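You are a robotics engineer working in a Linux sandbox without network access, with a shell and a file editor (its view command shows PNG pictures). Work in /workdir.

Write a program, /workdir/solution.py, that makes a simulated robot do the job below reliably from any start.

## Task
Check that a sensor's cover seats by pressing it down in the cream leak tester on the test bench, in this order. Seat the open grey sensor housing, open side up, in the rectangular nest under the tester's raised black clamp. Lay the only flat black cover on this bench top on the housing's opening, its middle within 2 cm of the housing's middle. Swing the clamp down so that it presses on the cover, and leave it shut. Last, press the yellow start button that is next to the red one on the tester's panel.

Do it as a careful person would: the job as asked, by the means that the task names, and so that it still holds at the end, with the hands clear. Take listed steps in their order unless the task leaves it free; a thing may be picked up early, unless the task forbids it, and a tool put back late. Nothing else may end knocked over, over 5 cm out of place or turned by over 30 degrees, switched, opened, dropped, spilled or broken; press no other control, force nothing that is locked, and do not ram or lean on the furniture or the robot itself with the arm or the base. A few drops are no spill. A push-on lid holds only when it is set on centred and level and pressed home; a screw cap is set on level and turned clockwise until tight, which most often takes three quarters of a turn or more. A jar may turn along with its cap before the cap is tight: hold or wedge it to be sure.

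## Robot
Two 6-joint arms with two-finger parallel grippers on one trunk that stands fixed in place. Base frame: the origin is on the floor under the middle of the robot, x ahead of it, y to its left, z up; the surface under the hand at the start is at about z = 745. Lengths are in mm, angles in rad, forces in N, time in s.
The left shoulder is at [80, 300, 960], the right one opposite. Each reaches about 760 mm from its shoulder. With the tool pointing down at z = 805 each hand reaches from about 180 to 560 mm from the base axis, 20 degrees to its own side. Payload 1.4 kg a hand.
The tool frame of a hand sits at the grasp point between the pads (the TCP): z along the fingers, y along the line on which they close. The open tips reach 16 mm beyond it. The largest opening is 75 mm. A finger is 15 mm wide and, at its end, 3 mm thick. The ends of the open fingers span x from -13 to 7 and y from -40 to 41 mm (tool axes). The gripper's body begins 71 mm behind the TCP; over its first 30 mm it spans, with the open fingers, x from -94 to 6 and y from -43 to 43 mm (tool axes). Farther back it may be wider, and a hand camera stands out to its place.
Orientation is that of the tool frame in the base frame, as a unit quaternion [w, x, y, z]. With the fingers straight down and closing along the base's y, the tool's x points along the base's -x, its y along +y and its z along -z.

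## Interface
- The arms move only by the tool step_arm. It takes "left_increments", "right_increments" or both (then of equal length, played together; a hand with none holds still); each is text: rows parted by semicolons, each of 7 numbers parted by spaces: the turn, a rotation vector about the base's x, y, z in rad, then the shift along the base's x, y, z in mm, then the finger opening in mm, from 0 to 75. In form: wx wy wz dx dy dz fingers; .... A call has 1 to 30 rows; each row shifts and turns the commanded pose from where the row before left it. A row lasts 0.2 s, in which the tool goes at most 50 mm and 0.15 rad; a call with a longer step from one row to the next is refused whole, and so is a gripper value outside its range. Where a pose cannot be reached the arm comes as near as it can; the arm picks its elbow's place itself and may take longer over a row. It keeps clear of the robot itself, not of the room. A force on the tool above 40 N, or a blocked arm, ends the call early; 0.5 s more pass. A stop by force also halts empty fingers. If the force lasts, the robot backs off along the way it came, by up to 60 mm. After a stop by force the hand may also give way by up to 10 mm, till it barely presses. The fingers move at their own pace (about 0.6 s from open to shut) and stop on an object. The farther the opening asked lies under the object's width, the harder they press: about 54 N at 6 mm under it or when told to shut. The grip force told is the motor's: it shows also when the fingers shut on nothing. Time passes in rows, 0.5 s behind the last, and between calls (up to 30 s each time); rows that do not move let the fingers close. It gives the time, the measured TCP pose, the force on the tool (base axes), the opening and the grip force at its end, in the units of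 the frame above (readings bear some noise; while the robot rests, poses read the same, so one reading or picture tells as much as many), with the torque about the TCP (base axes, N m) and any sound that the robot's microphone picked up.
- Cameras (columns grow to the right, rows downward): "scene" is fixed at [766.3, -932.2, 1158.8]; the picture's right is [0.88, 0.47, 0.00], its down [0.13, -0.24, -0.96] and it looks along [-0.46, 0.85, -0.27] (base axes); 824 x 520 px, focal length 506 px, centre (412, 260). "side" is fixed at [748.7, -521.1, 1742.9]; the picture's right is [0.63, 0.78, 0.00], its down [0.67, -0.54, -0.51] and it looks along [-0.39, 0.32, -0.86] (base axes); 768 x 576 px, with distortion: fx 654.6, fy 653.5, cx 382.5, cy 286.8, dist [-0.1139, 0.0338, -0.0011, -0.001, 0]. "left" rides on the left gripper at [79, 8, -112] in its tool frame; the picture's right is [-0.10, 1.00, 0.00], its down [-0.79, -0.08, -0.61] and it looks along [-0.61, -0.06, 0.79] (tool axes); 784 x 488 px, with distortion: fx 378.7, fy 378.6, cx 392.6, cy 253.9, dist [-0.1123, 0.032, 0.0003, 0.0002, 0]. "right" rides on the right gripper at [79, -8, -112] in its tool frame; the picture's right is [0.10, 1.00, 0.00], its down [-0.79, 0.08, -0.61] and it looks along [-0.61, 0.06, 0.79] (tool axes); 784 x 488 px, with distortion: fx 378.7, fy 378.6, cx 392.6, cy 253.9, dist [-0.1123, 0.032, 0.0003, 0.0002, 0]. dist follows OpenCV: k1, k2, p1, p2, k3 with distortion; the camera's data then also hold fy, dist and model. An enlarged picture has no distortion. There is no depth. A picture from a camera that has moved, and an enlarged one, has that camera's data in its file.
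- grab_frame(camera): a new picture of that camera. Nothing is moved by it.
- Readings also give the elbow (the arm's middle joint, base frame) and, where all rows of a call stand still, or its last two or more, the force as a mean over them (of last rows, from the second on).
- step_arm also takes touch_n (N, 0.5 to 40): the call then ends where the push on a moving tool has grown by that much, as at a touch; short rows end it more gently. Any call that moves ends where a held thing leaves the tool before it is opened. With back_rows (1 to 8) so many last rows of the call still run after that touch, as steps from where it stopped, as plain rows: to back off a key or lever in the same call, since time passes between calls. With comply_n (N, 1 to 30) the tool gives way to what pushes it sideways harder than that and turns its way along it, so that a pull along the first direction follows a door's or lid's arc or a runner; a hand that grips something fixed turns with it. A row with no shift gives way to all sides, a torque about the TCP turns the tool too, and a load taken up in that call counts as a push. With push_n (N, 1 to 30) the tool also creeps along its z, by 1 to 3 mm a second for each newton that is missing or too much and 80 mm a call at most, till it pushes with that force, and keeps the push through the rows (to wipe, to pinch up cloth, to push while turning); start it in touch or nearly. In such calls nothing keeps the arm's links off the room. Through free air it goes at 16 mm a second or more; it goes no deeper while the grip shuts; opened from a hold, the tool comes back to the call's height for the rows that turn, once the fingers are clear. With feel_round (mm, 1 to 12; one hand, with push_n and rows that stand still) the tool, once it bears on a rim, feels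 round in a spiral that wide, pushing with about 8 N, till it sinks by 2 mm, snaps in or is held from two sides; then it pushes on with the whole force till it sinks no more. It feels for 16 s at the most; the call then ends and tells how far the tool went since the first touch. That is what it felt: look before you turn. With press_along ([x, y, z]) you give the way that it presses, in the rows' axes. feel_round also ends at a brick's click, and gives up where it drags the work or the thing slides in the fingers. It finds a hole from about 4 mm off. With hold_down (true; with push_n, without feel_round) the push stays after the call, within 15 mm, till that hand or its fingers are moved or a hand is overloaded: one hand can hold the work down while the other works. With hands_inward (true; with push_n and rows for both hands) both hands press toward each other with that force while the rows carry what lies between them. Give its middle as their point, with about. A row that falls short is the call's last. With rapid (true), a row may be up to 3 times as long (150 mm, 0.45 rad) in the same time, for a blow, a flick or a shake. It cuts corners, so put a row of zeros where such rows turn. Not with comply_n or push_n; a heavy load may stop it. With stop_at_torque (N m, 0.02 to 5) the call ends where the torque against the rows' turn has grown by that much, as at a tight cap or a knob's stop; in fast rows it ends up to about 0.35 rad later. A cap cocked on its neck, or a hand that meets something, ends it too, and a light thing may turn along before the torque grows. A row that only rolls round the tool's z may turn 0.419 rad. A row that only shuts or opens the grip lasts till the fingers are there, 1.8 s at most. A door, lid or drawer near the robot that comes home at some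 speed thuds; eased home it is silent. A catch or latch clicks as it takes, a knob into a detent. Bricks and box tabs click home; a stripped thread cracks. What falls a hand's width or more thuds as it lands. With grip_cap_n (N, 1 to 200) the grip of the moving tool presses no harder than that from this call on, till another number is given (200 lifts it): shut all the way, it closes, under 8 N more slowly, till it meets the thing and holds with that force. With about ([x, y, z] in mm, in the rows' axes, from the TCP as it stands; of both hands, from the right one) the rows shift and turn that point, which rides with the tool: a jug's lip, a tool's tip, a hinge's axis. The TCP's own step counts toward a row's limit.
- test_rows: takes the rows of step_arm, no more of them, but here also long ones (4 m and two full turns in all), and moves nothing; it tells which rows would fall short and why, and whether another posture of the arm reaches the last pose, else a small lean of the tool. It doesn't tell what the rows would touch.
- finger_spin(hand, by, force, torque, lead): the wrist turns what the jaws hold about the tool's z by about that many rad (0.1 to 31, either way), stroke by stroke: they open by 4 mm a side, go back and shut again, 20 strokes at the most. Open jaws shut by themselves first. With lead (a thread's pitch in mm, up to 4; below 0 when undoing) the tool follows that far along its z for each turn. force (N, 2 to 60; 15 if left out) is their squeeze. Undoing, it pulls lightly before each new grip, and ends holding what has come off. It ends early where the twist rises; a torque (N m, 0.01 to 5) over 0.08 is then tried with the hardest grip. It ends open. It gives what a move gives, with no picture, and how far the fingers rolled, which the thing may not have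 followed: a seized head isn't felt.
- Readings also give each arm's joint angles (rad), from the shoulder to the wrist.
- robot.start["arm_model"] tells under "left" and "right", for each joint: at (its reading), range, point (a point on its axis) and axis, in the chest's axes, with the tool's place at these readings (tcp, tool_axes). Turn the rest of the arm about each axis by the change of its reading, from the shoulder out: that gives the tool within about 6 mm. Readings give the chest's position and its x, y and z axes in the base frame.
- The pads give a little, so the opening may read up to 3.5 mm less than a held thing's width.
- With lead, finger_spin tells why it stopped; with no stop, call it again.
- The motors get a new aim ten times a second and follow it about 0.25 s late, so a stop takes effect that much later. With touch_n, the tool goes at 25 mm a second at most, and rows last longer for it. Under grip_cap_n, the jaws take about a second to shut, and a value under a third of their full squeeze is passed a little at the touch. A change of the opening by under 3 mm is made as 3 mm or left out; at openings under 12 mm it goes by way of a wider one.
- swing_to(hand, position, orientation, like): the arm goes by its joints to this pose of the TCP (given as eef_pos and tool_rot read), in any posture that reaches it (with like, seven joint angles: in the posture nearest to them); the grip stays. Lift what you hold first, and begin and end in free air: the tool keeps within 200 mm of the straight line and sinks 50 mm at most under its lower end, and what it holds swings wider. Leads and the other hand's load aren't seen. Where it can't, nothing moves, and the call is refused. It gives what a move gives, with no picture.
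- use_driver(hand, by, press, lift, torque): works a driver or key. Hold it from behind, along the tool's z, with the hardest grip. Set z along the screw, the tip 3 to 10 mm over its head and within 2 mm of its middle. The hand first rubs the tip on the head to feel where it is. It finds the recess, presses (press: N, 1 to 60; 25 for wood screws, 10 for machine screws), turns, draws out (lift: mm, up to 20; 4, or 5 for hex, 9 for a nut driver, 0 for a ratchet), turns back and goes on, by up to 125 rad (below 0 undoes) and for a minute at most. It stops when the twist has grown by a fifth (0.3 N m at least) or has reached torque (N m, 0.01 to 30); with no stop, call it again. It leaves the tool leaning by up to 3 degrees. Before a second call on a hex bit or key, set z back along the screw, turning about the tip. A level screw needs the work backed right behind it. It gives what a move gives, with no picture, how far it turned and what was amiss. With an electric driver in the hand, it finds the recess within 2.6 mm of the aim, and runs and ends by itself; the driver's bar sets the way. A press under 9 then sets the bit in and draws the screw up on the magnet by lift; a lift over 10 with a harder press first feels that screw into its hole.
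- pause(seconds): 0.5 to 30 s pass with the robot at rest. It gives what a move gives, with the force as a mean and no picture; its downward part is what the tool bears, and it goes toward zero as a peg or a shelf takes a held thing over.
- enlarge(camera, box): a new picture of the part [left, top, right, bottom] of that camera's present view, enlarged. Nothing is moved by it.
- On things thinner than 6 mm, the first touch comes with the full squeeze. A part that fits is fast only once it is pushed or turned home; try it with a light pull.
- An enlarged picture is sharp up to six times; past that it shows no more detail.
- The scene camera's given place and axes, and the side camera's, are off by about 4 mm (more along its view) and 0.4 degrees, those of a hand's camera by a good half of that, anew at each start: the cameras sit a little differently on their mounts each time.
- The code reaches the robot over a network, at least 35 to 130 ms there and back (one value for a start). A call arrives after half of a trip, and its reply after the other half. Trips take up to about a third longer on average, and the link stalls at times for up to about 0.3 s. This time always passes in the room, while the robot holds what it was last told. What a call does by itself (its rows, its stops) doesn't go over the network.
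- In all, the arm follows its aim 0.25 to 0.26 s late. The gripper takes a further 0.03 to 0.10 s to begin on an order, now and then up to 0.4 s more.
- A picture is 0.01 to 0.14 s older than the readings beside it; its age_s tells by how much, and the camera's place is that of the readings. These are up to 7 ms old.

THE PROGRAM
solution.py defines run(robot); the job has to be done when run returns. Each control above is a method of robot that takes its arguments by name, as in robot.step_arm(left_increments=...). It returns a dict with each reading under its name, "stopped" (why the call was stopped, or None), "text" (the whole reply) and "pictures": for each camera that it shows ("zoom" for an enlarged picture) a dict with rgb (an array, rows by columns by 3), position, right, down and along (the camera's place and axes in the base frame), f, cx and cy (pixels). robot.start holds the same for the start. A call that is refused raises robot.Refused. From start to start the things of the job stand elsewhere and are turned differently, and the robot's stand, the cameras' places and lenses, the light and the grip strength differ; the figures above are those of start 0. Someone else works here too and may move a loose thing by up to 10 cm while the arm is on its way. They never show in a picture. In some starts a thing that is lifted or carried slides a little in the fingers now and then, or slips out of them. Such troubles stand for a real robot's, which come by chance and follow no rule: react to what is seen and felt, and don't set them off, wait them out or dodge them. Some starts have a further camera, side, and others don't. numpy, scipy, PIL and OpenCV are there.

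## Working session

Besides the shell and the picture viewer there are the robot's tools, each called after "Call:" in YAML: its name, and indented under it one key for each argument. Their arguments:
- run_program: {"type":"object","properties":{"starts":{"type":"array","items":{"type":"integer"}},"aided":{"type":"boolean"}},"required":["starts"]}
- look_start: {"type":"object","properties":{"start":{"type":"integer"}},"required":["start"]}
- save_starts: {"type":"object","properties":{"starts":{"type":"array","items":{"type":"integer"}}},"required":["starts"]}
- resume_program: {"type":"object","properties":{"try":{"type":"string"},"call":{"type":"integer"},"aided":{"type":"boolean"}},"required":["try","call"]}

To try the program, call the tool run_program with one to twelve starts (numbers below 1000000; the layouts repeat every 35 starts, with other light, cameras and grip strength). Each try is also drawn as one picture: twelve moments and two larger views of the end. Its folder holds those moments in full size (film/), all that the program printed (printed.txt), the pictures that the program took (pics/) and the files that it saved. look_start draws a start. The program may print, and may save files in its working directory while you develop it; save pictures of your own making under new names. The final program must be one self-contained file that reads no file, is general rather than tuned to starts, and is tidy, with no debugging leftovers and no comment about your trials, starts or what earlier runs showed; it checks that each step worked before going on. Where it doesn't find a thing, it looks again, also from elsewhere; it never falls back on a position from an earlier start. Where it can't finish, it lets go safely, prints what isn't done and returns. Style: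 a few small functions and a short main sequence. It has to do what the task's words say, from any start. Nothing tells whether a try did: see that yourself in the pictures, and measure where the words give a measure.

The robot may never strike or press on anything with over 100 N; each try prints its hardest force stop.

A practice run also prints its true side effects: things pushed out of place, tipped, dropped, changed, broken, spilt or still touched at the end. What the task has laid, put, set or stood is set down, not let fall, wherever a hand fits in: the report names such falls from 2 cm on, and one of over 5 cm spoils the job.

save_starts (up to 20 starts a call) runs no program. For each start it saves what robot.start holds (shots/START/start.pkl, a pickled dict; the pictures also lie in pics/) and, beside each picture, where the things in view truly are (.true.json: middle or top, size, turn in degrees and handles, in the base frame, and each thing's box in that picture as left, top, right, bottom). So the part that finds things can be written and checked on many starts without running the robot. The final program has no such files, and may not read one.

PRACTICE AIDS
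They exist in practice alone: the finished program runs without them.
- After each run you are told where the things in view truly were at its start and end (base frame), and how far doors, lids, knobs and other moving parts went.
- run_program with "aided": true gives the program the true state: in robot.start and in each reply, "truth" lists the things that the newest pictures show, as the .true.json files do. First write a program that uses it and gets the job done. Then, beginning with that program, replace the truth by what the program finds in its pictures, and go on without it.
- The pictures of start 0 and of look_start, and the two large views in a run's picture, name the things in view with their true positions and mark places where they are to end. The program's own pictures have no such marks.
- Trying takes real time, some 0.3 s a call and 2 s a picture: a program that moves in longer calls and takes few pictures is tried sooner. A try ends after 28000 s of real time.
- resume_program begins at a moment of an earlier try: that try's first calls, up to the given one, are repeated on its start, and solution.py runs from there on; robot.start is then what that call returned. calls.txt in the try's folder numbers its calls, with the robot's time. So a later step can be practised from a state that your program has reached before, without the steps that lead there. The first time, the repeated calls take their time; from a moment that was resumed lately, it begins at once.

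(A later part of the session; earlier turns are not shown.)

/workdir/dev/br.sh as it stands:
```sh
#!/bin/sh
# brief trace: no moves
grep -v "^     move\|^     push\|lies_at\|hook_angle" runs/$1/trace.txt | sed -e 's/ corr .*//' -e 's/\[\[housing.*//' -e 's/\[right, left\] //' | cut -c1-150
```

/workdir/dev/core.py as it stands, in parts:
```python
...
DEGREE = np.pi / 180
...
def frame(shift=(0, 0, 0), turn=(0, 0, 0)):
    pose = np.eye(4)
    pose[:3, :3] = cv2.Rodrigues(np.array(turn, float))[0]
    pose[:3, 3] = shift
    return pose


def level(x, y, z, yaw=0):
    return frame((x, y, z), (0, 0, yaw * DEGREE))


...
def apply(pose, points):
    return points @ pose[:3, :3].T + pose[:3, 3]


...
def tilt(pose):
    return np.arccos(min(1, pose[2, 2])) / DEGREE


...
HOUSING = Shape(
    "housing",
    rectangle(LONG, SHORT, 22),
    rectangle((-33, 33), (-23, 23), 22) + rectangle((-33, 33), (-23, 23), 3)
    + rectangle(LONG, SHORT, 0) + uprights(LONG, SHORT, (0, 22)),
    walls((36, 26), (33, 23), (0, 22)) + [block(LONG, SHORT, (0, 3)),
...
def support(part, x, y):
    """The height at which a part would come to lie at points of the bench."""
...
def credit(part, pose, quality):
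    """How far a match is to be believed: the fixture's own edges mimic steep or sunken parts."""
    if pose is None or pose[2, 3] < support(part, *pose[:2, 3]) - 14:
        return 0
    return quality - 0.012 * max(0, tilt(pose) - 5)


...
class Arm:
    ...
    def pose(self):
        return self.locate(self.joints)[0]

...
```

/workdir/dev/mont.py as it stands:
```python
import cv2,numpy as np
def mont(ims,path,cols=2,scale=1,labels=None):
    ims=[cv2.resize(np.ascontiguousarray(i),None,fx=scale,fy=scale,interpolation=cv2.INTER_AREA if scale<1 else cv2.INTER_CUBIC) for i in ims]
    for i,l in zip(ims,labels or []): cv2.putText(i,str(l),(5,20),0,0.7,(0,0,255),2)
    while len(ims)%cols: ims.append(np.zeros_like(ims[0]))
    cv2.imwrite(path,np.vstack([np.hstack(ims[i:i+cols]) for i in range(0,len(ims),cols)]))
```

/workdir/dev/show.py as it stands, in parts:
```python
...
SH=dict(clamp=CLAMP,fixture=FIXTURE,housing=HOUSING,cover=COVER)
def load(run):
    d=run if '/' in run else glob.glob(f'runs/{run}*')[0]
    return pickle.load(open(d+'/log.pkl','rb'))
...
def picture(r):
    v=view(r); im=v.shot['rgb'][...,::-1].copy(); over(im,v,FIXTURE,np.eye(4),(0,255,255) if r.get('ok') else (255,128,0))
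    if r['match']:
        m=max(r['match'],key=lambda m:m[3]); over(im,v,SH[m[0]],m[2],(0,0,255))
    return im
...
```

```bash
cd /workdir; cp dev/core.py solution.py; python3 dev/sm.py 024; grep -H DROP runs/024_*/trace.txt; sh dev/br.sh 024_start45 | awk '/DROP housing/{f=1} f' | cut -c1-170 | head -70
```

```text
024_start44 Tlh(-94,214,0)4 P3 Trh(-105,170,-4)2! Tlh(-29,171,1 p20)4 P3 Trh(-110,172,-2)4 P2! Trh(-58,-3,29)1! Trh(-65,-2,29)3! s1 Trh(-70,-2,29)4 P3 Trc(-74,-185,-1 p0)4 P1! Trc(-83,-2,24 p0)4 P3 C B
024_start45 Trh(-168,193,0)4 P1! Trh(-124,34,2)5F19! Trh(-125,34,2)5F19! Trh(-125,34,2)5F19! Trh(-127,33,6)5F24! Trh(-127,33,7)5F17! Trh(-125,34,2)5F21! Trh(-126,33,7)5F19!
024_start46 Trh(-91,337,4 p10)2! Tlh(-133,404,9 p10)4 P3 Trh(-109,280,4)4 P1! Trh(-82,61,22)4 P3 s1 Trc(-147,-326,0 p0)4 P1! Trc(-83,2,24 p0)4 P3 C B
024_start47 Tlh(-74,251,0)5 P3 Trh(-107,178,2)1! Tlh(-8,198,2 p30)4 P3 Trh(-108,176,0)4 P1! s1 Trh(-98,143,1)1! Trh(-104,137,13)4 P3 Trc(-71,-264,0 p1)4 P1! Trc(-110,-126,-0 p1) 186 stopped in row 4 (right hand): the force on the tool passe5F33! Trc(-110,-126,-0 p1) 204 stopped in row 5 (right hand): the force on the tool passe5F31! Trc(-110,-126,-0 p1) 222 stopped in row 4 (right hand): the force on the tool passe5F34! Trc(-110,-126,-0 p1) 241 stopped in row 4 (right hand): the force on the tool passe5F33! Trc(-110,-126,-0 p1) 259 stopped in row 4 (right hand): the force on the tool passe5F33! Trc(-110,-126,-0 p1) 277 stopped in row 6 (right hand): the force on the tool passe5F30! Trc(-110,-126,-0 p1) 288 stopped in row 5 (right hand): the force on the tool passe 297 stopped in row 5 (right hand): the force on the tool passe5F32!
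024_start48 Trh(-99,202,-0 p10)4 P1! Trh(-127,7,3 p10)4 P4 Trc(-77,-215,-2 p0)5 P1! Trc(-83,5,25 p0)4 P5 C B
024_start49 Tlh(-138,264,-1)4 P3 Trh(-111,207,-1)4 P2! s1 Trh(-40,5,22)1! s1 Trh(-41,5,23)1! s1 Trh(-42,5,24)1! s1 Trh(-43,5,25)1! s1 Trh(-43,5,25)1! s1 Trh(-44,5,26)2! s1
runs/024_start44/trace.txt:DROP PLAN {'housing': np.int64(60), 'cover': np.int64(90)}
runs/024_start44/trace.txt:DROP housing (-54.0 -1.3 46.0 | yaw -90.5 tilt 0.5)
runs/024_start44/trace.txt:DROP cover (-82.2 -0.1 45.6 | yaw -90.3 tilt 0.8)
runs/024_start45/trace.txt:DROP PLAN {'housing': np.int64(90), 'cover': np.int64(135)}
runs/024_start45/trace.txt:DROP housing (-86.8 21.7 43.7 | yaw -106.8 tilt 0.5)
runs/024_start46/trace.txt:DROP PLAN {'housing': np.int64(110), 'cover': np.int64(90)}
runs/024_start46/trace.txt:DROP housing (-82.6 54.3 45.8 | yaw 99.6 tilt 0.2)
runs/024_start46/trace.txt:DROP cover (-82.5 -0.9 46.0 | yaw 90.1 tilt 0.3)
runs/024_start47/trace.txt:DROP PLAN {'housing': np.int64(190), 'cover': np.int64(160)}
runs/024_start47/trace.txt:DROP housing (-104.9 139.6 45.1 | yaw 114.6 tilt 0.8)
runs/024_start47/trace.txt:DROP cover (-97.8 -123.3 43.7 | yaw -28.6 tilt 1.2)
runs/024_start48/trace.txt:DROP PLAN {'housing': np.int64(78), 'cover': np.int64(90)}
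runs/024_start48/trace.txt:DROP housing (-88.6 9.5 35.6 | yaw -75.5 tilt 1.8)
runs/024_start48/trace.txt:DROP cover (-83.1 1.7 44.2 | yaw -89.7 tilt 0.8)
runs/024_start49/trace.txt:DROP PLAN {'housing': np.int64(60), 'cover': np.int64(78)}
runs/024_start49/trace.txt:DROP housing (-45.6 -0.6 46.6 | yaw 90.0 tilt 0.4)
DROP housing (-86.8 21.7 43.7 | yaw -106.8 tilt 0.5)
  look v6 right (-74.4 -0.1 73.0 | yaw 90.4 tilt 1.1) fix q 0.87
<< put -> False 23.8s
>> let_go right housing
<< let_go -> None 14.8s
  look v7 right (-72.6 0.8 139.1 | yaw 90.3 tilt 0.9) fix q 0.87
>> search housing v7 [] [(0.0 0.0 30.0 | yaw -90.0 tilt 0.0), (0.0 0.0 30.0 | yaw 90.0 tilt 0.0), (-168.5 193.1 0.4 | yaw 137.2 tilt 0.9)]
    match housing None q 0.00 in tool None
    match housing None q 0.00 in tool None
    match housing None q 0.00 in tool None
    match housing (-124.4 34.2 1.8 | yaw 93.3 tilt 0.7) q 0.96 in tool [-35.6  50.9 137.1]
    match housing (-124.4 34.2 1.8 | yaw 93.3 tilt 0.7) q 0.95 in tool [-35.6  50.9 137.1]
    match housing (-124.4 34.2 1.8 | yaw 93.3 tilt 0.8) q 0.95 in tool [-35.6  50.9 137.2]
    match housing (-124.4 34.2 1.8 | yaw 93.3 tilt 0.7) q 0.96 in tool [-35.6  50.9 137.1]
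   find v7 housing -> (-124.4 34.2 1.8 | yaw 93.3 tilt 0.7) 3.6s
<< search -> (-124.4 34.2 1.8 | yaw 93.3 tilt 0.7) 5.1s
   plan housing (-124.4 34.2 1.8 | yaw 93.3 tilt 0.7) (0.0 0.0 30.0 | yaw 90.0 tilt 0.0) -> [right, (-0.0 0.0 29.0 | yaw -0.0 tilt 0.0), (0.0 0.0 30.0
>> take right housing (-124.4 34.2 1.8 | yaw 93.3 tilt 0.7) (-0.0 0.0 29.0 | yaw -0.0 tilt 0.0) []
  look v8 right (-121.8 31.1 105.1 | yaw 93.1 tilt 0.4) fix q 0.81
    match housing (-124.8 34.4 1.1 | yaw 93.9 tilt 1.0) q 0.79 in tool [ -2.7   2.6 104. ]
  look v9 right (-126.1 33.8 48.8 | yaw 93.8 tilt 1.0) fix q 0.79
    match housing (-124.8 33.9 1.6 | yaw 93.7 tilt 0.7) q 0.80 in tool [ 0.7 -1.7 47.2]
  look v10 right (-124.5 34.5 41.5 | yaw 93.6 tilt 0.8) fix q 0.00
    match housing (-123.9 33.7 1.4 | yaw 93.7 tilt 0.8) q 0.76 in tool [ 1.2 -0.9 40. ]
  look v11 right (-123.9 33.5 40.6 | yaw 93.6 tilt 0.4) fix q 0.00
    match housing (-123.4 32.6 1.0 | yaw 93.5 tilt 0.8) q 0.73 in tool [ 1.1 -0.7 39.6]
  look v12 right (-123.6 33.4 40.3 | yaw 93.5 tilt 0.3) fix q 0.00
    match housing (-123.1 32.5 0.7 | yaw 93.4 tilt 0.8) q 0.76 in tool [ 1.  -0.6 39.6]
<< take -> False 43.6s
>> let_go right housing
<< let_go -> None 12.1s
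  look v13 right (-125.2 34.6 110.9 | yaw 93.6 tilt 0.7) fix q 0.79
>> search housing v13 [] [(0.0 0.0 30.0 | yaw 90.0 tilt 0.0), (0.0 0.0 30.0 | yaw -90.0 tilt 0.0), (-124.4 34.2 1.8 | yaw 93.3 tilt 0.7)]
    match housing None q 0.00 in tool None
    match housing None q 0.00 in tool None
    match housing (-124.6 34.3 1.5 | yaw 93.7 tilt 0.8) q 0.84 in tool [ -0.2  -1.7 109.5]
<< search -> (-124.6 34.3 1.5 | yaw 93.7 tilt 0.8) 1.6s
   plan housing (-124.6 34.3 1.5 | yaw 93.7 tilt 0.8) (0.0 0.0 30.0 | yaw 90.0 tilt 0.0) -> [right, (-0.0 0.0 29.0 | yaw -0.0 tilt 0.0), (0.0 0.0 30.0
>> take right housing (-124.6 34.3 1.5 | yaw 93.7 tilt 0.8) (-0.0 0.0 29.0 | yaw -0.0 tilt 0.0) []
  look v14 right (-124.1 35.4 106.9 | yaw 93.8 tilt 0.4) fix q 0.82
    match housing (-124.7 34.3 1.4 | yaw 93.7 tilt 0.8) q 0.83 in tool [  1.8   0.5 105.4]
  look v15 right (-123.7 32.7 48.7 | yaw 93.5 tilt 0.9) fix q 0.79
    match housing (-124.7 33.8 2.0 | yaw 93.6 tilt 0.6) q 0.82 in tool [-0.4  0.6 46.7]
  look v16 right (-123.6 32.8 41.2 | yaw 93.5 tilt 0.8) fix q 0.77
    match housing (-124.7 34.0 1.4 | yaw 93.6 tilt 0.8) q 0.82 in tool [-0.7  0.8 39.9]
  look v17 right (-123.6 32.8 41.1 | yaw 93.6 tilt 0.3) fix q 0.77
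    match housing (-124.7 33.9 1.5 | yaw 93.6 tilt 0.9) q 0.86 in tool [-1.   1.  39.6]
  look v18 right (-123.7 32.9 40.9 | yaw 93.6 tilt 0.4) fix q 0.78
    match housing (-124.7 34.0 1.2 | yaw 93.7 tilt 0.8) q 0.86 in tool [-1.3  1.1 39.7]
<< take -> False 33.2s
>> let_go right housing
<< let_go -> None 11.7s
  look v19 right (-124.4 32.2 111.8 | yaw 93.7 tilt 0.9) fix q 0.81
>> search housing v19 [] [(0.0 0.0 30.0 | yaw 90.0 tilt 0.0), (0.0 0.0 30.0 | yaw -90.0 tilt 0.0), (-124.6 34.3 1.5 | yaw 93.7 tilt 0.8)]
    match housing None q 0.00 in tool None
    match housing None q 0.00 in tool None
    match housing (-124.6 34.2 1.7 | yaw 93.5 tilt 0.7) q 0.84 in tool [ -3.8  -0.4 110. ]
<< search -> (-124.6 34.2 1.7 | yaw 93.5 tilt 0.7) 1.6s
   plan housing (-124.6 34.2 1.7 | yaw 93.5 tilt 0.7) (0.0 0.0 30.0 | yaw 90.0 tilt 0.0) -> [right, (-0.0 0.0 29.0 | yaw -0.0 tilt 0.0), (0.0 0.0 30.0
>> take right housing (-124.6 34.2 1.7 | yaw 93.5 tilt 0.7) (-0.0 0.0 29.0 | yaw -0.0 tilt 0.0) []
  look v20 right (-123.7 35.7 107.0 | yaw 93.7 tilt 0.6) fix q 0.86
    match housing (-124.7 34.3 1.4 | yaw 93.6 tilt 0.9) q 0.82 in tool [  2.4   1.4 105.6]
  look v21 right (-125.6 34.3 48.6 | yaw 93.7 tilt 0.9) fix q 0.79
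    match housing (-124.7 33.8 1.6 | yaw 93.6 tilt 0.8) q 0.83 in tool [ 1.2 -1.2 47. ]
  look v22 right (-124.7 34.1 41.1 | yaw 93.6 tilt 0.9) fix q 0.00
    match housing (-124.4 33.6 1.4 | yaw 93.6 tilt 0.7) q 0.75 in tool [ 1.  -0.5 39.7]
  look v23 right (-124.7 34.2 40.0 | yaw 93.7 tilt 0.4) fix q 0.00
    match housing (-124.6 33.8 0.3 | yaw 93.6 tilt 0.9) q 0.81 in tool [ 0.6 -0.3 39.7]
  look v24 right (-124.3 33.7 39.7 | yaw 93.6 tilt 0.4) fix q 0.00
    match housing (-124.3 33.2 -0.0 | yaw 93.4 tilt 0.8) q 0.80 in tool [ 0.6 -0.3 39.7]
```

```bash
cd /workdir && sh dev/br.sh 024_start49 | awk '/DROP housing/{f=1} f' | cut -c1-170 | head -60; cat dev/br.sh; sed -n 1,40p dev/show.py
```

```text
DROP housing (-45.6 -0.6 46.6 | yaw 90.0 tilt 0.4)
>> steer right (0.0 0.0 43.2 | yaw 90.0 tilt 0.0) 2 []
  look v16 right (-0.6 2.7 71.3 | yaw -89.7 tilt 1.0) fix q 0.79
<< steer -> False 3.4s
<< put -> False 27.0s
>> let_go right housing
<< let_go -> None 18.5s
  look v17 right (-31.8 2.2 135.6 | yaw -89.9 tilt 6.2) fix q 0.85
>> search housing v17 [] [(0.0 0.0 30.0 | yaw 90.0 tilt 0.0), (0.0 0.0 30.0 | yaw -90.0 tilt 0.0), (-110.8 206.9 -0.8 | yaw 119.7 tilt 0.5)]
    match housing None q 0.00 in tool None
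    match housing None q 0.00 in tool None
    match housing None q 0.00 in tool None
    match housing (-47.4 2.8 33.7 | yaw 90.1 tilt 23.9) q 0.89 in tool [  1.8 -26.4  99.7]
   find v17 housing -> None 4.7s
  look v18 right (-225.0 -60.7 288.4 | yaw -0.1 tilt 12.8) fix q 0.83
    match housing None q 0.00 in tool None
    match housing None q 0.00 in tool None
    match housing None q 0.00 in tool None
    match housing (-55.2 3.9 25.0 | yaw 91.9 tilt 2.6) q 0.70 in tool [-106.8   62.9  294.9]
    match housing (100.5 -62.6 41.8 | yaw 85.8 tilt 35.9) q 0.72 in tool [-262.7   -3.1  312.7]
    match housing (-44.7 -4.8 16.8 | yaw 2.4 tilt 4.3) q 0.70 in tool [-115.3   54.2  305.2]
    match housing (-40.4 5.1 22.3 | yaw 91.6 tilt 2.0) q 0.73 in tool [-120.7   64.2  300.8]
   find v18 housing -> (-40.4 5.1 22.3 | yaw 91.6 tilt 2.0) 4.6s
<< search -> (-40.4 5.1 22.3 | yaw 91.6 tilt 2.0) 27.2s
   plan housing (-40.4 5.1 22.3 | yaw 91.6 tilt 2.0) (0.0 0.0 30.0 | yaw 90.0 tilt 0.0) -> [right, (-0.0 0.0 29.0 | yaw -0.0 tilt 0.0), (0.0 0.0 30.0 
>> take right housing (-40.4 5.1 22.3 | yaw 91.6 tilt 2.0) (-0.0 0.0 29.0 | yaw -0.0 tilt 0.0) []
  look v19 right (-38.8 4.8 123.8 | yaw 91.6 tilt 2.1) fix q 0.78
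    match housing None q 0.00 in tool None
<< take -> False 21.1s
>> let_go right housing
<< let_go -> None 12.8s
  look v20 right (-37.8 5.3 139.0 | yaw 91.7 tilt 2.2) fix q 0.79
>> search housing v20 [] [(0.0 0.0 30.0 | yaw -90.0 tilt 0.0), (0.0 0.0 30.0 | yaw 90.0 tilt 0.0), (-40.4 5.1 22.3 | yaw 91.6 tilt 2.0)]
    match housing None q 0.00 in tool None
    match housing None q 0.00 in tool None
    match housing None q 0.00 in tool None
    match housing (-47.4 2.8 33.7 | yaw 89.6 tilt 24.6) q 0.89 in tool [  5.3   7.1 105.3]
   find v20 housing -> None 4.5s
  look v21 right (-224.0 -57.7 286.4 | yaw 0.6 tilt 12.4) fix q 0.84
    match housing None q 0.00 in tool None
    match housing None q 0.00 in tool None
    match housing (-41.3 4.8 23.3 | yaw 91.8 tilt 3.0) q 0.72 in tool [-122.6   57.3  297. ]
<< search -> (-41.3 4.8 23.3 | yaw 91.8 tilt 3.0) 23.2s
   plan housing (-41.3 4.8 23.3 | yaw 91.8 tilt 3.0) (0.0 0.0 30.0 | yaw 90.0 tilt 0.0) -> [right, (-0.0 0.0 29.0 | yaw -0.0 tilt 0.0), (0.0 0.0 30.0 
>> take right housing (-41.3 4.8 23.3 | yaw 91.8 tilt 3.0) (-0.0 0.0 29.0 | yaw -0.0 tilt 0.0) []
  look v22 right (-38.6 2.2 124.8 | yaw 91.1 tilt 2.9) fix q 0.76
    match housing (-47.5 2.9 33.5 | yaw 89.7 tilt 24.6) q 0.85 in tool [ 2.6  5.7 91.6]
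<< take -> False 13.3s
>> let_go right housing
<< let_go -> None 11.4s
  look v23 right (-40.7 1.0 138.1 | yaw 91.2 tilt 3.5) fix q 0.80
>> search housing v23 [] [(0.0 0.0 30.0 | yaw -90.0 tilt 0.0), (0.0 0.0 30.0 | yaw 90.0 tilt 0.0), (-41.3 4.8 23.3 | yaw 91.8 tilt 3.0)]
    match housing None q 0.00 in tool None
    match housing None q 0.00 in tool None
    match housing None q 0.00 in tool None
    match housing (-47.4 2.9 33.4 | yaw 89.5 tilt 24.4) q 0.86 in tool [  1.6   1.3 104.9]
   find v23 housing -> None 5.7s
  look v24 right (-224.8 -58.6 286.4 | yaw 0.4 tilt 12.4) fix q 0.85
    match housing None q 0.00 in tool None
    match housing None q 0.00 in tool None
#!/bin/sh
# brief trace: no moves
grep -v "^     move\|^     push\|lies_at\|hook_angle" runs/$1/trace.txt | sed -e 's/ corr .*//' -e 's/\[\[housing.*//' -e 's/\[right, left\] //' | cut -c1-150
import sys,pickle,glob; sys.path.insert(0,'dev')
from core import *
import core
from mont import mont
SH=dict(clamp=CLAMP,fixture=FIXTURE,housing=HOUSING,cover=COVER)
def load(run):
    d=run if '/' in run else glob.glob(f'runs/{run}*')[0]
    return pickle.load(open(d+'/log.pkl','rb'))
def view(r,key='hand'):
    shot=dict(r['shot']); shot['rgb']=cv2.imdecode(shot['rgb'],1); v=View(shot,r[key].copy(),r['mount'],r['w']); v.blockers=[(SH[n],p) for n,p in r['blockers'] if n in SH]; return v
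def over(im,v,shape,pose,col):
    s=v.visible(shape,pose)
    if len(s):
        for p in v.traces(s,pose)[0]: im[int(round(p[1])),int(round(p[0]))]=col
def picture(r):
    v=view(r); im=v.shot['rgb'][...,::-1].copy(); over(im,v,FIXTURE,np.eye(4),(0,255,255) if r.get('ok') else (255,128,0))
    if r['match']:
        m=max(r['match'],key=lambda m:m[3]); over(im,v,SH[m[0]],m[2],(0,0,255))
    return im
if __name__=='__main__':
    L=load(sys.argv[1]); ns=[int(a) for a in sys.argv[2:]]
    mont([picture(L['views'][n-1]) for n in ns],'dev/m1.png',2 if len(ns)<=4 else 3,1 if len(ns)<=4 else 0.68,ns)
```

```bash
cd /workdir && cat dev/fp.py; echo ------; cat dev/fp2.py; sh dev/br.sh 024_start47 | awk '/DROP cover/{f=1} f' | cut -c1-170 | head -36; python3 - <<'EOF'
import sys; sys.path.insert(0,'dev')
from show import *
ims=[]
for r,ns in (('024_start45',[7,11]),('024_start49',[17,22])):
    L=load(r); ims+=[picture(L['views'][n-1]) for n in ns]
mont(ims,'dev/m1.png',2,1,[1,2,3,4])
EOF
```

```text
import os; os.environ['OMP_NUM_THREADS']='1'; os.environ['OPENBLAS_NUM_THREADS']='1'
import sys,re; sys.path.insert(0,'dev')
from show import *
from multiprocessing import Pool
cv2.setNumThreads(1)
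def job(a):
    d,n,part,placed=a
    L=load(d); r=L['views'][n-1]; v=view(r); P=SH[part]; out=[]
    m0=core.match
    def rec(view,p,guess,likely,possible=None):
        pose,q=m0(view,p,guess,likely,possible)
        if pose is not None: out.append(dict(d=d[5:],n=n,part=part,placed=placed,by=r['by'],pose=pose,q=q,seen=len(view.visible(p,pose))/len(p.edges),src=src[0],ok=r.get('ok')))
        return pose,q
    core.match=rec; src=['likely']
    core.spot(v,P,*([level(0,0,30,90)] if part=='housing' else [level(0,0,52,90),level(0,0,52,-90)])); src[0]='find'
    core.find(v,P); core.match=m0
    return out
J=[]
for d in sorted(sum((glob.glob(f'runs/{a}*') for a in sys.argv[1:]),[])):
    V=load(d)['views']
    first=lambda name: min([v['n'] for v in V if v['by']=='steer' and abs(v['hand'][1,3])<30 and (name=='housing' or any(b[0]=='housing' and abs(b[1][1,3])<9 for b in v['blockers'][1:2]) and len(v['blockers'])>2)],default=999)
    h,c=first('housing'),first('cover')
    for v in V:
        if v['by'] in('search','bring','survey','ready') or (v['by']=='take' and v['hand'][2,3]>70):
            if v['n']<h or (v['by']=='bring' and v['n']<h+8): J.append((d,v['n'],'housing',v['n']>h))
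            if v['n']>h or v['n']==1: J.append((d,v['n'],'cover',v['n']>c))
print(len(J))
with Pool(os.cpu_count()) as p: R=sum(p.map(job,J,1),[])
pickle.dump(R,open('dev/fp.pkl','wb'))
------
import sys; sys.path.insert(0,'dev')
from show import *
np.set_printoptions(precision=0,suppress=True,linewidth=200)
R=pickle.load(open('dev/fp.pkl','rb'))
for part in ('housing','cover'):
    G={}
    for r in R:
        if r['part']!=part: continue
        p=r['pose'][:3,3]; onfix=abs(p[1])<110 and p[0]>-100
        kind='bench' if not onfix else 'nest' if r['placed'] and norm(p[:2])<9 else 'FALSE'
        if kind=='bench' and (abs(p[2])>8 or tilt(r['pose'])>6 or r['q']<0.75): kind='bench?'
        k=(r['d'],r['n'],kind)
        if k not in G or r['q']>G[k]['q']: G[k]=r
    for kind in ('bench','nest'):
        q=np.array([r['q'] for k,r in G.items() if k[2]==kind]); s=np.array([r['seen'] for k,r in G.items() if k[2]==kind])
        if len(q): print(part,kind,len(q),'q',np.percentile(q,[0,5,25,50])*100,'seen',np.percentile(s,[0,5,25,50])*100)
    for k,r in sorted(G.items(),key=lambda kr:(kr[0][2],-kr[1]['q'])):
        if k[2] in('FALSE','bench?'): print('  ',k,r['by'],r['src'],'q %.2f seen %.2f tilt %.0f'%(r['q'],r['seen'],tilt(r['pose'])),r['pose'][:3,3],r['ok'])
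DROP cover (-97.8 -123.3 43.7 | yaw -28.6 tilt 1.2)
  look v43 right (-76.8 6.3 64.4 | yaw -90.2 tilt 2.1) fix q 0.95
<< put -> False 22.7s
>> let_go right cover
<< let_go -> None 12.2s
  look v44 right (-75.6 6.7 125.8 | yaw -90.1 tilt 1.6) fix q 0.90
>> search cover v44 
    match cover None q 0.00 in tool None
    match cover None q 0.00 in tool None
    match cover None q 0.00 in tool None
    match cover (-110.1 -125.7 -0.4 | yaw -42.9 tilt 0.7) q 0.96 in tool [-129.6  -36.4  128.4]
   find v44 cover -> (-110.1 -125.7 -0.4 | yaw -42.9 tilt 0.7) 
<< search -> (-110.1 -125.7 -0.4 | yaw -42.9 tilt 0.7) 
   plan cover (-110.1 -125.7 -0.4 | yaw -42.9 tilt 0.7) (0.4 -0.7 52.4 | yaw 89.6 tilt 0.6) -> [right, (-0.0 0.0 17.0 | yaw -0.0 tilt 0.0), (0.4 -0.7 
>> take right cover (-110.1 -125.7 -0.4 | yaw -42.9 tilt 0.7) (-0.0 0.0 17.0 | yaw -0.0 tilt 0.0) 
  look v45 right (-109.4 -124.5 83.9 | yaw -42.7 tilt 1.3) fix q 0.82
    match cover (-108.8 -123.4 1.7 | yaw -44.4 tilt 0.8) q 0.99 in tool [ 0.3 -0.6 82.3]
  look v46 right (-109.7 -123.7 40.1 | yaw -44.5 tilt 1.2) fix q 0.90
    match cover (-108.7 -123.2 1.5 | yaw -44.5 tilt 1.4) q 1.00 in tool [-1.3  1.  38.5]
  look v47 right (-109.2 -123.5 40.2 | yaw -44.5 tilt 2.2) fix q 0.90
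    match cover (-108.6 -123.2 1.4 | yaw -44.5 tilt 1.7) q 1.00 in tool [-1.6  1.  38.8]
  look v48 right (-109.0 -123.5 39.9 | yaw -44.5 tilt 2.4) fix q 0.89
    match cover (-108.5 -123.1 1.2 | yaw -44.5 tilt 1.8) q 1.00 in tool [-1.7  0.8 38.7]
  !! call 186 stopped in row 4 (right hand): the force on the tool passed its limit at 40 N (the readings are from after the stop); the commanded pose
  look v49 right (-117.9 -122.4 40.3 | yaw -44.1 tilt 4.9) fix q 0.83
    match cover (-108.8 -123.2 1.8 | yaw -44.5 tilt 1.7) q 1.00 in tool [-10.2   6.8  37.7]
<< take -> False 32.1s
>> let_go right cover
<< let_go -> None 10.2s
  look v50 right (-118.9 -122.5 108.1 | yaw -44.1 tilt 5.2) fix q 0.82
>> search cover v50 
<< search -> (-110.1 -125.7 -0.4 | yaw -42.9 tilt 0.7) 
   plan cover (-110.1 -125.7 -0.4 | yaw -42.9 tilt 0.7) (0.4 -0.7 52.4 | yaw 89.6 tilt 0.6) -> [right, (-0.0 0.0 17.0 | yaw -0.0 tilt 0.0), (0.4 -0.7 
>> take right cover (-110.1 -125.7 -0.4 | yaw -42.9 tilt 0.7) (-0.0 0.0 17.0 | yaw -0.0 tilt 0.0) 
  look v51 right (-110.2 -126.8 83.9 | yaw -43.3 tilt 0.9) fix q 0.81
    match cover (-109.0 -123.4 2.1 | yaw -44.4 tilt 0.9) q 0.99 in tool [ 1.3  2.  81.9]
```

View /workdir/dev/m1.png

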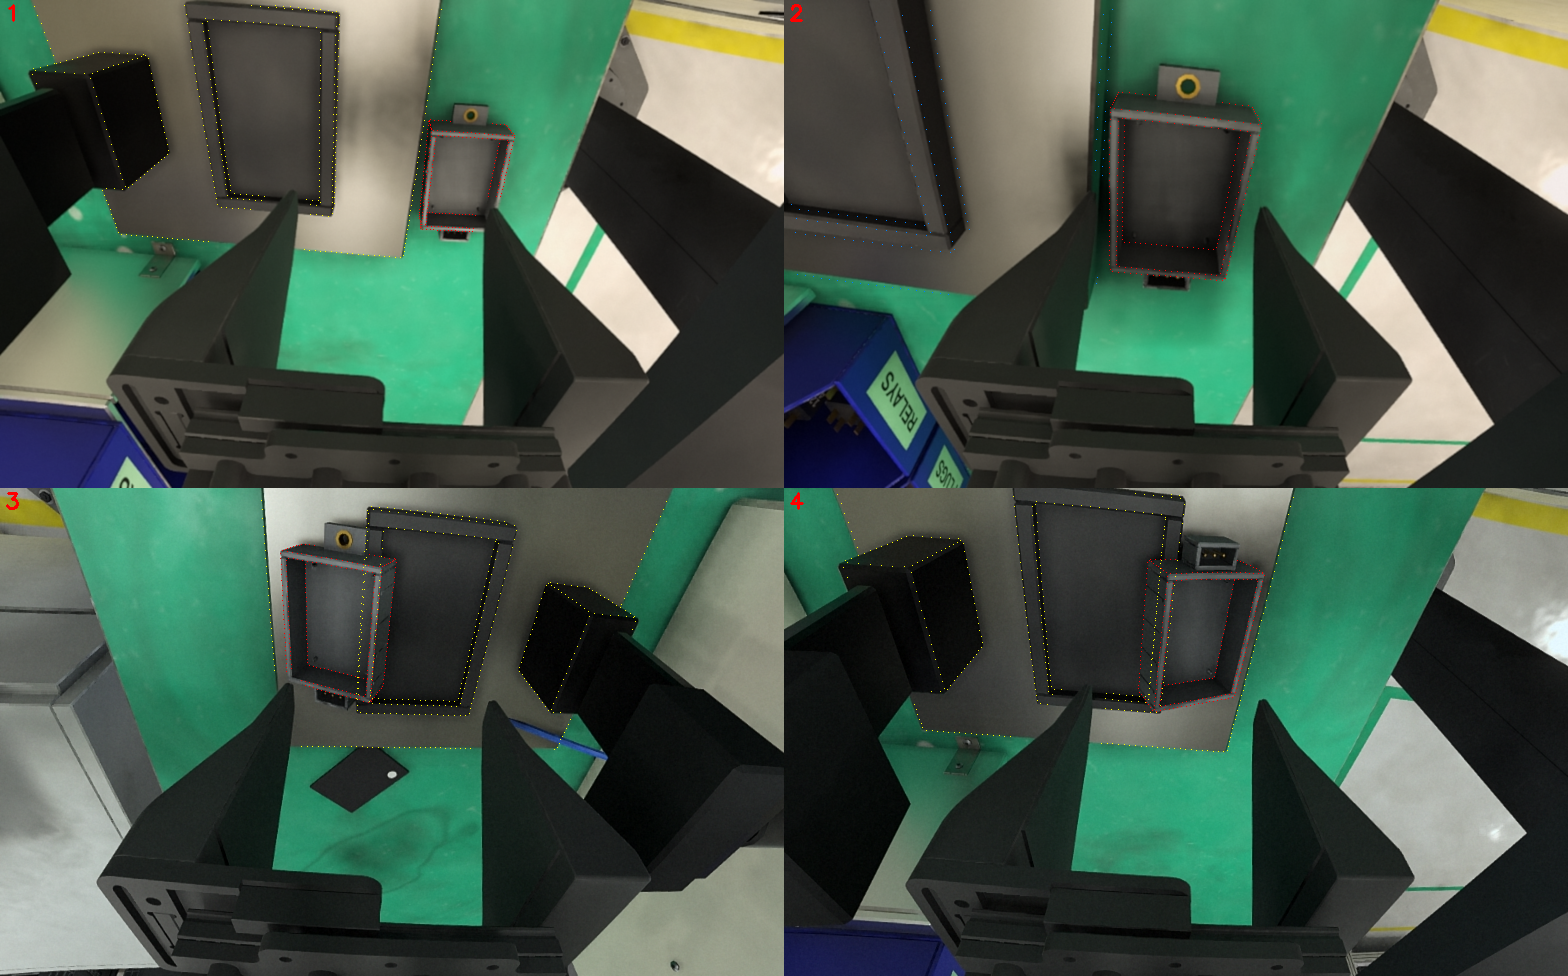

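```bash
cd /workdir && cat > dev/fp3.py <<'EOF'
import sys; sys.path.insert(0,'dev')
from show import *
np.set_printoptions(precision=0,suppress=True,linewidth=200)
R=pickle.load(open('dev/fp.pkl','rb'))
UNDER=np.array(list(product(np.linspace(-36,36,25),np.linspace(-26,26,19),[0])))
def rest(part,pose):
    p=apply(pose,UNDER); gap=p[:,2]-support(part,p[:,0],p[:,1]); hi=p[:,2]>pose[2,3]
    return gap[~hi].min(),gap[hi].min()
rows=[]
for r in R:
    p=r['pose'][:3,3]; onfix=abs(p[1])<110 and p[0]>-100
    kind='bench' if not onfix else 'nest' if r['placed'] and norm(p[:2])<9 else 'FALSE'
    if kind=='bench' and (abs(p[2])>8 or tilt(r['pose'])>6): kind='bench?'
    if kind in('FALSE','bench?') or tilt(r['pose'])>5: rows.append((r['part'],kind,r['d'],r['n'],r['q'],tilt(r['pose']),p,np.array(rest(SH[r['part']],r['pose'])),credit(SH[r['part']],r['pose'],r['q'])))
print(len(R),len(rows))
for r in sorted(rows,key=lambda r:(r[0],-r[4]))[:70]: print('%s %s %s %d q %.2f tilt %.0f'%r[:6],r[6],r[7],'credit %.2f'%r[8])
print('true',rest(HOUSING,frame((-47.4,2.8,33.7),(0,-24*DEGREE,0))@level(0,0,0,90)))
EOF
python3 dev/fp3.py; grep -h "match housing (-[4-7][0-9]\.[0-9] -\?[0-9]\.[0-9] " runs/024_start44/trace.txt | head -20
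```

```text
792 66
cover FALSE 022_start35 17 q 0.86 tilt 0 [-4. 35. 48.] [-4. -4.] credit 0.86
cover nest 022_start36 21 q 0.81 tilt 14 [ 1. -1. 54.] [-8.  2.] credit 0.70
cover nest 022_start36 21 q 0.81 tilt 14 [ 1. -1. 54.] [-8.  2.] credit 0.70
cover FALSE 021_start28 9 q 0.75 tilt 6 [-7. 19. 56.] [0. 4.] credit 0.74
cover FALSE 021_start28 9 q 0.75 tilt 6 [-7. 19. 56.] [0. 4.] credit 0.74
cover FALSE 021_start28 9 q 0.75 tilt 6 [-7. 19. 56.] [0. 4.] credit 0.74
cover FALSE 021_start28 9 q 0.74 tilt 6 [-7. 19. 56.] [1. 4.] credit 0.74
cover FALSE 019_start9 18 q 0.74 tilt 7 [-12.  18.  59.] [2. 7.] credit 0.72
cover FALSE 020_start16 21 q 0.72 tilt 3 [-3. 36. 48.] [-6. -4.] credit 0.72
cover FALSE 019_start7 19 q 0.72 tilt 0 [-12.  18.  51.] [-1. -1.] credit 0.72
cover FALSE 019_start7 19 q 0.72 tilt 0 [-12.  18.  51.] [-1. -1.] credit 0.72
cover FALSE 019_start7 19 q 0.72 tilt 0 [-12.  18.  51.] [-1. -1.] credit 0.72
cover FALSE 022_start36 21 q 0.71 tilt 1 [-4. 37. 47.] [-6. -5.] credit 0.71
cover FALSE 019_start14 19 q 0.70 tilt 1 [-5. 19. 60.] [8. 8.] credit 0.70
cover FALSE 019_start14 19 q 0.70 tilt 1 [-5. 19. 60.] [8. 8.] credit 0.70
cover FALSE 019_start7 19 q 0.70 tilt 0 [-12.  18.  51.] [-1. -1.] credit 0.70
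cover FALSE 019_start8 19 q 0.70 tilt 6 [-3. 34. 50.] [-6. -2.] credit 0.69
cover FALSE 022_start33 26 q 0.69 tilt 0 [-4. 35. 47.] [-5. -5.] credit 0.69
cover FALSE 020_start17 22 q 0.68 tilt 1 [-12.  18.  53.] [-0.  1.] credit 0.68
cover FALSE 020_start17 22 q 0.68 tilt 1 [-12.  18.  53.] [-0.  1.] credit 0.68
cover FALSE 020_start17 22 q 0.68 tilt 1 [-12.  18.  53.] [-0.  1.] credit 0.68
cover FALSE 022_start37 30 q 0.68 tilt 0 [-4. 37. 48.] [-5. -4.] credit 0.68
cover FALSE 020_start17 22 q 0.68 tilt 1 [-12.  18.  53.] [0. 1.] credit 0.68
housing FALSE 022_start38 4 q 0.90 tilt 29 [156.  55.  -3.] [-16.  -3.] credit 0.62
housing FALSE 021_start27 3 q 0.90 tilt 27 [149.  40.   0.] [-17. -12.] credit 0.64
housing FALSE 021_start27 3 q 0.89 tilt 27 [158.  24.  -4.] [-24. -11.] credit 0.64
housing FALSE 022_start38 2 q 0.88 tilt 28 [155.  50.  -3.] [-24. -11.] credit 0.60
housing FALSE 021_start27 3 q 0.87 tilt 27 [154.  36.  -2.] [-21. -11.] credit 0.61
housing FALSE 022_start38 2 q 0.87 tilt 28 [157.  37.  -4.] [-24. -11.] credit 0.59
housing FALSE 022_start38 4 q 0.87 tilt 29 [155.  40.  -3.] [-24. -10.] credit 0.58
housing FALSE 019_start13 6 q 0.86 tilt 26 [-70. -22.  35.] [-11.  13.] credit 0.61
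housing FALSE 020_start22 2 q 0.85 tilt 28 [86. 86. 37.] [-3. 15.] credit 0.58
housing FALSE 021_start27 3 q 0.85 tilt 26 [124.  40.  13.] [-12.  -9.] credit 0.59
housing FALSE 021_start18 3 q 0.84 tilt 31 [124.  92.  17.] [-7. -5.] credit 0.54
housing FALSE 020_start18 6 q 0.84 tilt 27 [155.  58.  -2.] [-15.  -2.] credit 0.58
housing FALSE 020_start22 2 q 0.82 tilt 28 [135.  73.  11.] [-8. -8.] credit 0.55
housing FALSE 022_start38 2 q 0.82 tilt 29 [155.  48.  -4.] [-24. -11.] credit 0.54
housing FALSE 020_start17 5 q 0.82 tilt 26 [119.  31.  14.] [-13.  -8.] credit 0.57
housing FALSE 019_start13 13 q 0.80 tilt 31 [-71. -33.  36.] [-12.  14.] credit 0.50
housing FALSE 021_start27 3 q 0.80 tilt 27 [116.  47.  17.] [-12.  -5.] credit 0.54
housing FALSE 022_start32 22 q 0.78 tilt 37 [ 1. 39. 40.] [-8.  7.] credit 0.40
housing FALSE 019_start13 6 q 0.78 tilt 26 [-61. -33.  30.] [-14.  -3.] credit 0.53
housing FALSE 019_start12 10 q 0.78 tilt 34 [-4. 50. 22.] [-31. -11.] credit 0.42
housing FALSE 022_start35 9 q 0.77 tilt 8 [-2. 39.  5.] [-31. -28.] credit 0.00
housing FALSE 019_start12 3 q 0.77 tilt 31 [79. 96. 52.] [10. 30.] credit 0.45
housing FALSE 020_start18 6 q 0.76 tilt 29 [68. 76. 30.] [-6.  9.] credit 0.47
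housing FALSE 022_start38 2 q 0.76 tilt 28 [116.  51.  18.] [-11.  -4.] credit 0.48
housing FALSE 019_start8 11 q 0.76 tilt 35 [-30.  37.  39.] [-10.   6.] credit 0.40
housing FALSE 020_start22 2 q 0.74 tilt 28 [119.  96.  17.] [-10.  -4.] credit 0.46
housing FALSE 020_start17 13 q 0.73 tilt 40 [-3. 56. 34.] [-7.  1.] credit 0.31
housing FALSE 021_start18 3 q 0.73 tilt 31 [73. 94. 48.] [ 5. 26.] credit 0.42
housing FALSE 020_start22 14 q 0.73 tilt 24 [49. 24. 19.] [-23. -14.] credit 0.50
housing bench? 021_start29 3 q 0.72 tilt 35 [ -5. 113.  37.] [-2. 37.] credit 0.36
housing FALSE 020_start11 10 q 0.72 tilt 1 [ -0. -16.  33.] [-1.  0.] credit 0.72
housing FALSE 021_start29 12 q 0.71 tilt 33 [ 1. 54. 32.] [-25.  -1.] credit 0.38
housing FALSE 020_start18 6 q 0.71 tilt 29 [58. 82. 36.] [-3. 14.] credit 0.43
housing bench? 022_start32 2 q 0.70 tilt 1 [-90. 210. -11.] [-11. -11.] credit 0.70
housing FALSE 022_start37 21 q 0.70 tilt 50 [-4. 46. 53.] [ 3. 20.] credit 0.15
housing FALSE 020_start22 14 q 0.69 tilt 23 [25. 27. 37.] [-11.   5.] credit 0.48
housing FALSE 021_start25 6 q 0.69 tilt 36 [105. -63.  39.] [ 1. 17.] credit 0.32
housing FALSE 020_start11 10 q 0.69 tilt 1 [ -0. -16.  33.] [-1.  0.] credit 0.69
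housing FALSE 021_start28 12 q 0.69 tilt 31 [ 80. -54.  46.] [ 7. 24.] credit 0.38
housing FALSE 022_start38 2 q 0.69 tilt 36 [ 9.  3. 40.] [-9.  7.] credit 0.32
housing FALSE 019_start14 3 q 0.69 tilt 1 [-58.  83.   6.] [-27. -16.] credit 0.00
housing FALSE 021_start26 19 q 0.68 tilt 51 [-18. -68.  27.] [-18.   4.] credit 0.13
housing FALSE 022_start38 4 q 0.68 tilt 37 [ 9.  4. 40.] [-9.  8.] credit 0.30
true (np.float64(1.124847280029197), np.float64(5.400067875542582))
    match housing (-77.1 4.4 44.9 | yaw -89.6 tilt 0.3) q 0.77 in tool [ 1.9  0.2 30.8]
    match housing (-58.2 -2.7 29.3 | yaw 90.8 tilt 17.7) q 0.95 in tool [  2.5 -39.2  99.9]
    match housing (-58.2 -2.6 29.4 | yaw 90.8 tilt 17.7) q 0.93 in tool [  2.6 -39.2  99.9]
    match housing (-58.2 -2.7 29.3 | yaw 90.8 tilt 17.7) q 0.94 in tool [  2.5 -39.2  99.9]
    match housing (-58.2 -2.7 29.3 | yaw 90.8 tilt 17.7) q 0.94 in tool [  2.5 -39.2  99.9]
    match housing (-59.3 -2.1 30.4 | yaw 90.5 tilt 17.6) q 0.83 in tool [-4.3 18.1 96.4]
    match housing (-59.7 -1.8 31.3 | yaw 90.7 tilt 17.4) q 0.76 in tool [ -4.   23.9 111.9]
    match housing (-60.2 -1.6 30.5 | yaw 91.0 tilt 15.8) q 0.80 in tool [ -4.3  24.5 112.6]
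    match housing (-65.0 -2.2 29.0 | yaw 90.7 tilt 0.9) q 0.70 in tool [ -3.7  29.5 112.6]
    match housing (-65.0 -2.2 28.9 | yaw 90.7 tilt 0.9) q 0.70 in tool [ -3.7  29.6 112.6]
    match housing (-59.0 -2.1 31.0 | yaw 90.4 tilt 18.1) q 0.88 in tool [-2.   3.9 98.3]
    match housing (-59.0 -1.7 31.0 | yaw 90.4 tilt 18.5) q 0.88 in tool [ 3.4 -3.  42.7]
    match housing (-58.8 -1.9 30.6 | yaw 90.3 tilt 18.6) q 0.82 in tool [-0.5 -0.7 30.1]
    match housing (-59.0 -1.9 31.1 | yaw 90.5 tilt 18.4) q 0.82 in tool [  0.6 -21.   94.4]
    match housing (-69.5 -1.5 28.6 | yaw 91.8 tilt 1.7) q 0.72 in tool [-93.6  58.  284.4]
    match housing (-58.8 -2.1 31.1 | yaw 90.5 tilt 18.0) q 0.91 in tool [ -2.7   8.2 101.4]
    match housing (-59.0 -1.7 31.1 | yaw 90.3 tilt 18.5) q 0.88 in tool [ 3.1 -4.2 43.7]
    match housing (-58.8 -1.9 30.6 | yaw 90.3 tilt 18.5) q 0.85 in tool [-0.3  0.1 29.6]
    match housing (-62.9 -2.2 41.0 | yaw 90.3 tilt 17.8) q 0.78 in tool [ 0.1  0.1 29.1]
    match housing (-75.5 1.9 46.3 | yaw 90.3 tilt 0.3) q 0.76 in tool [ 0.2  0.  29. ]
```

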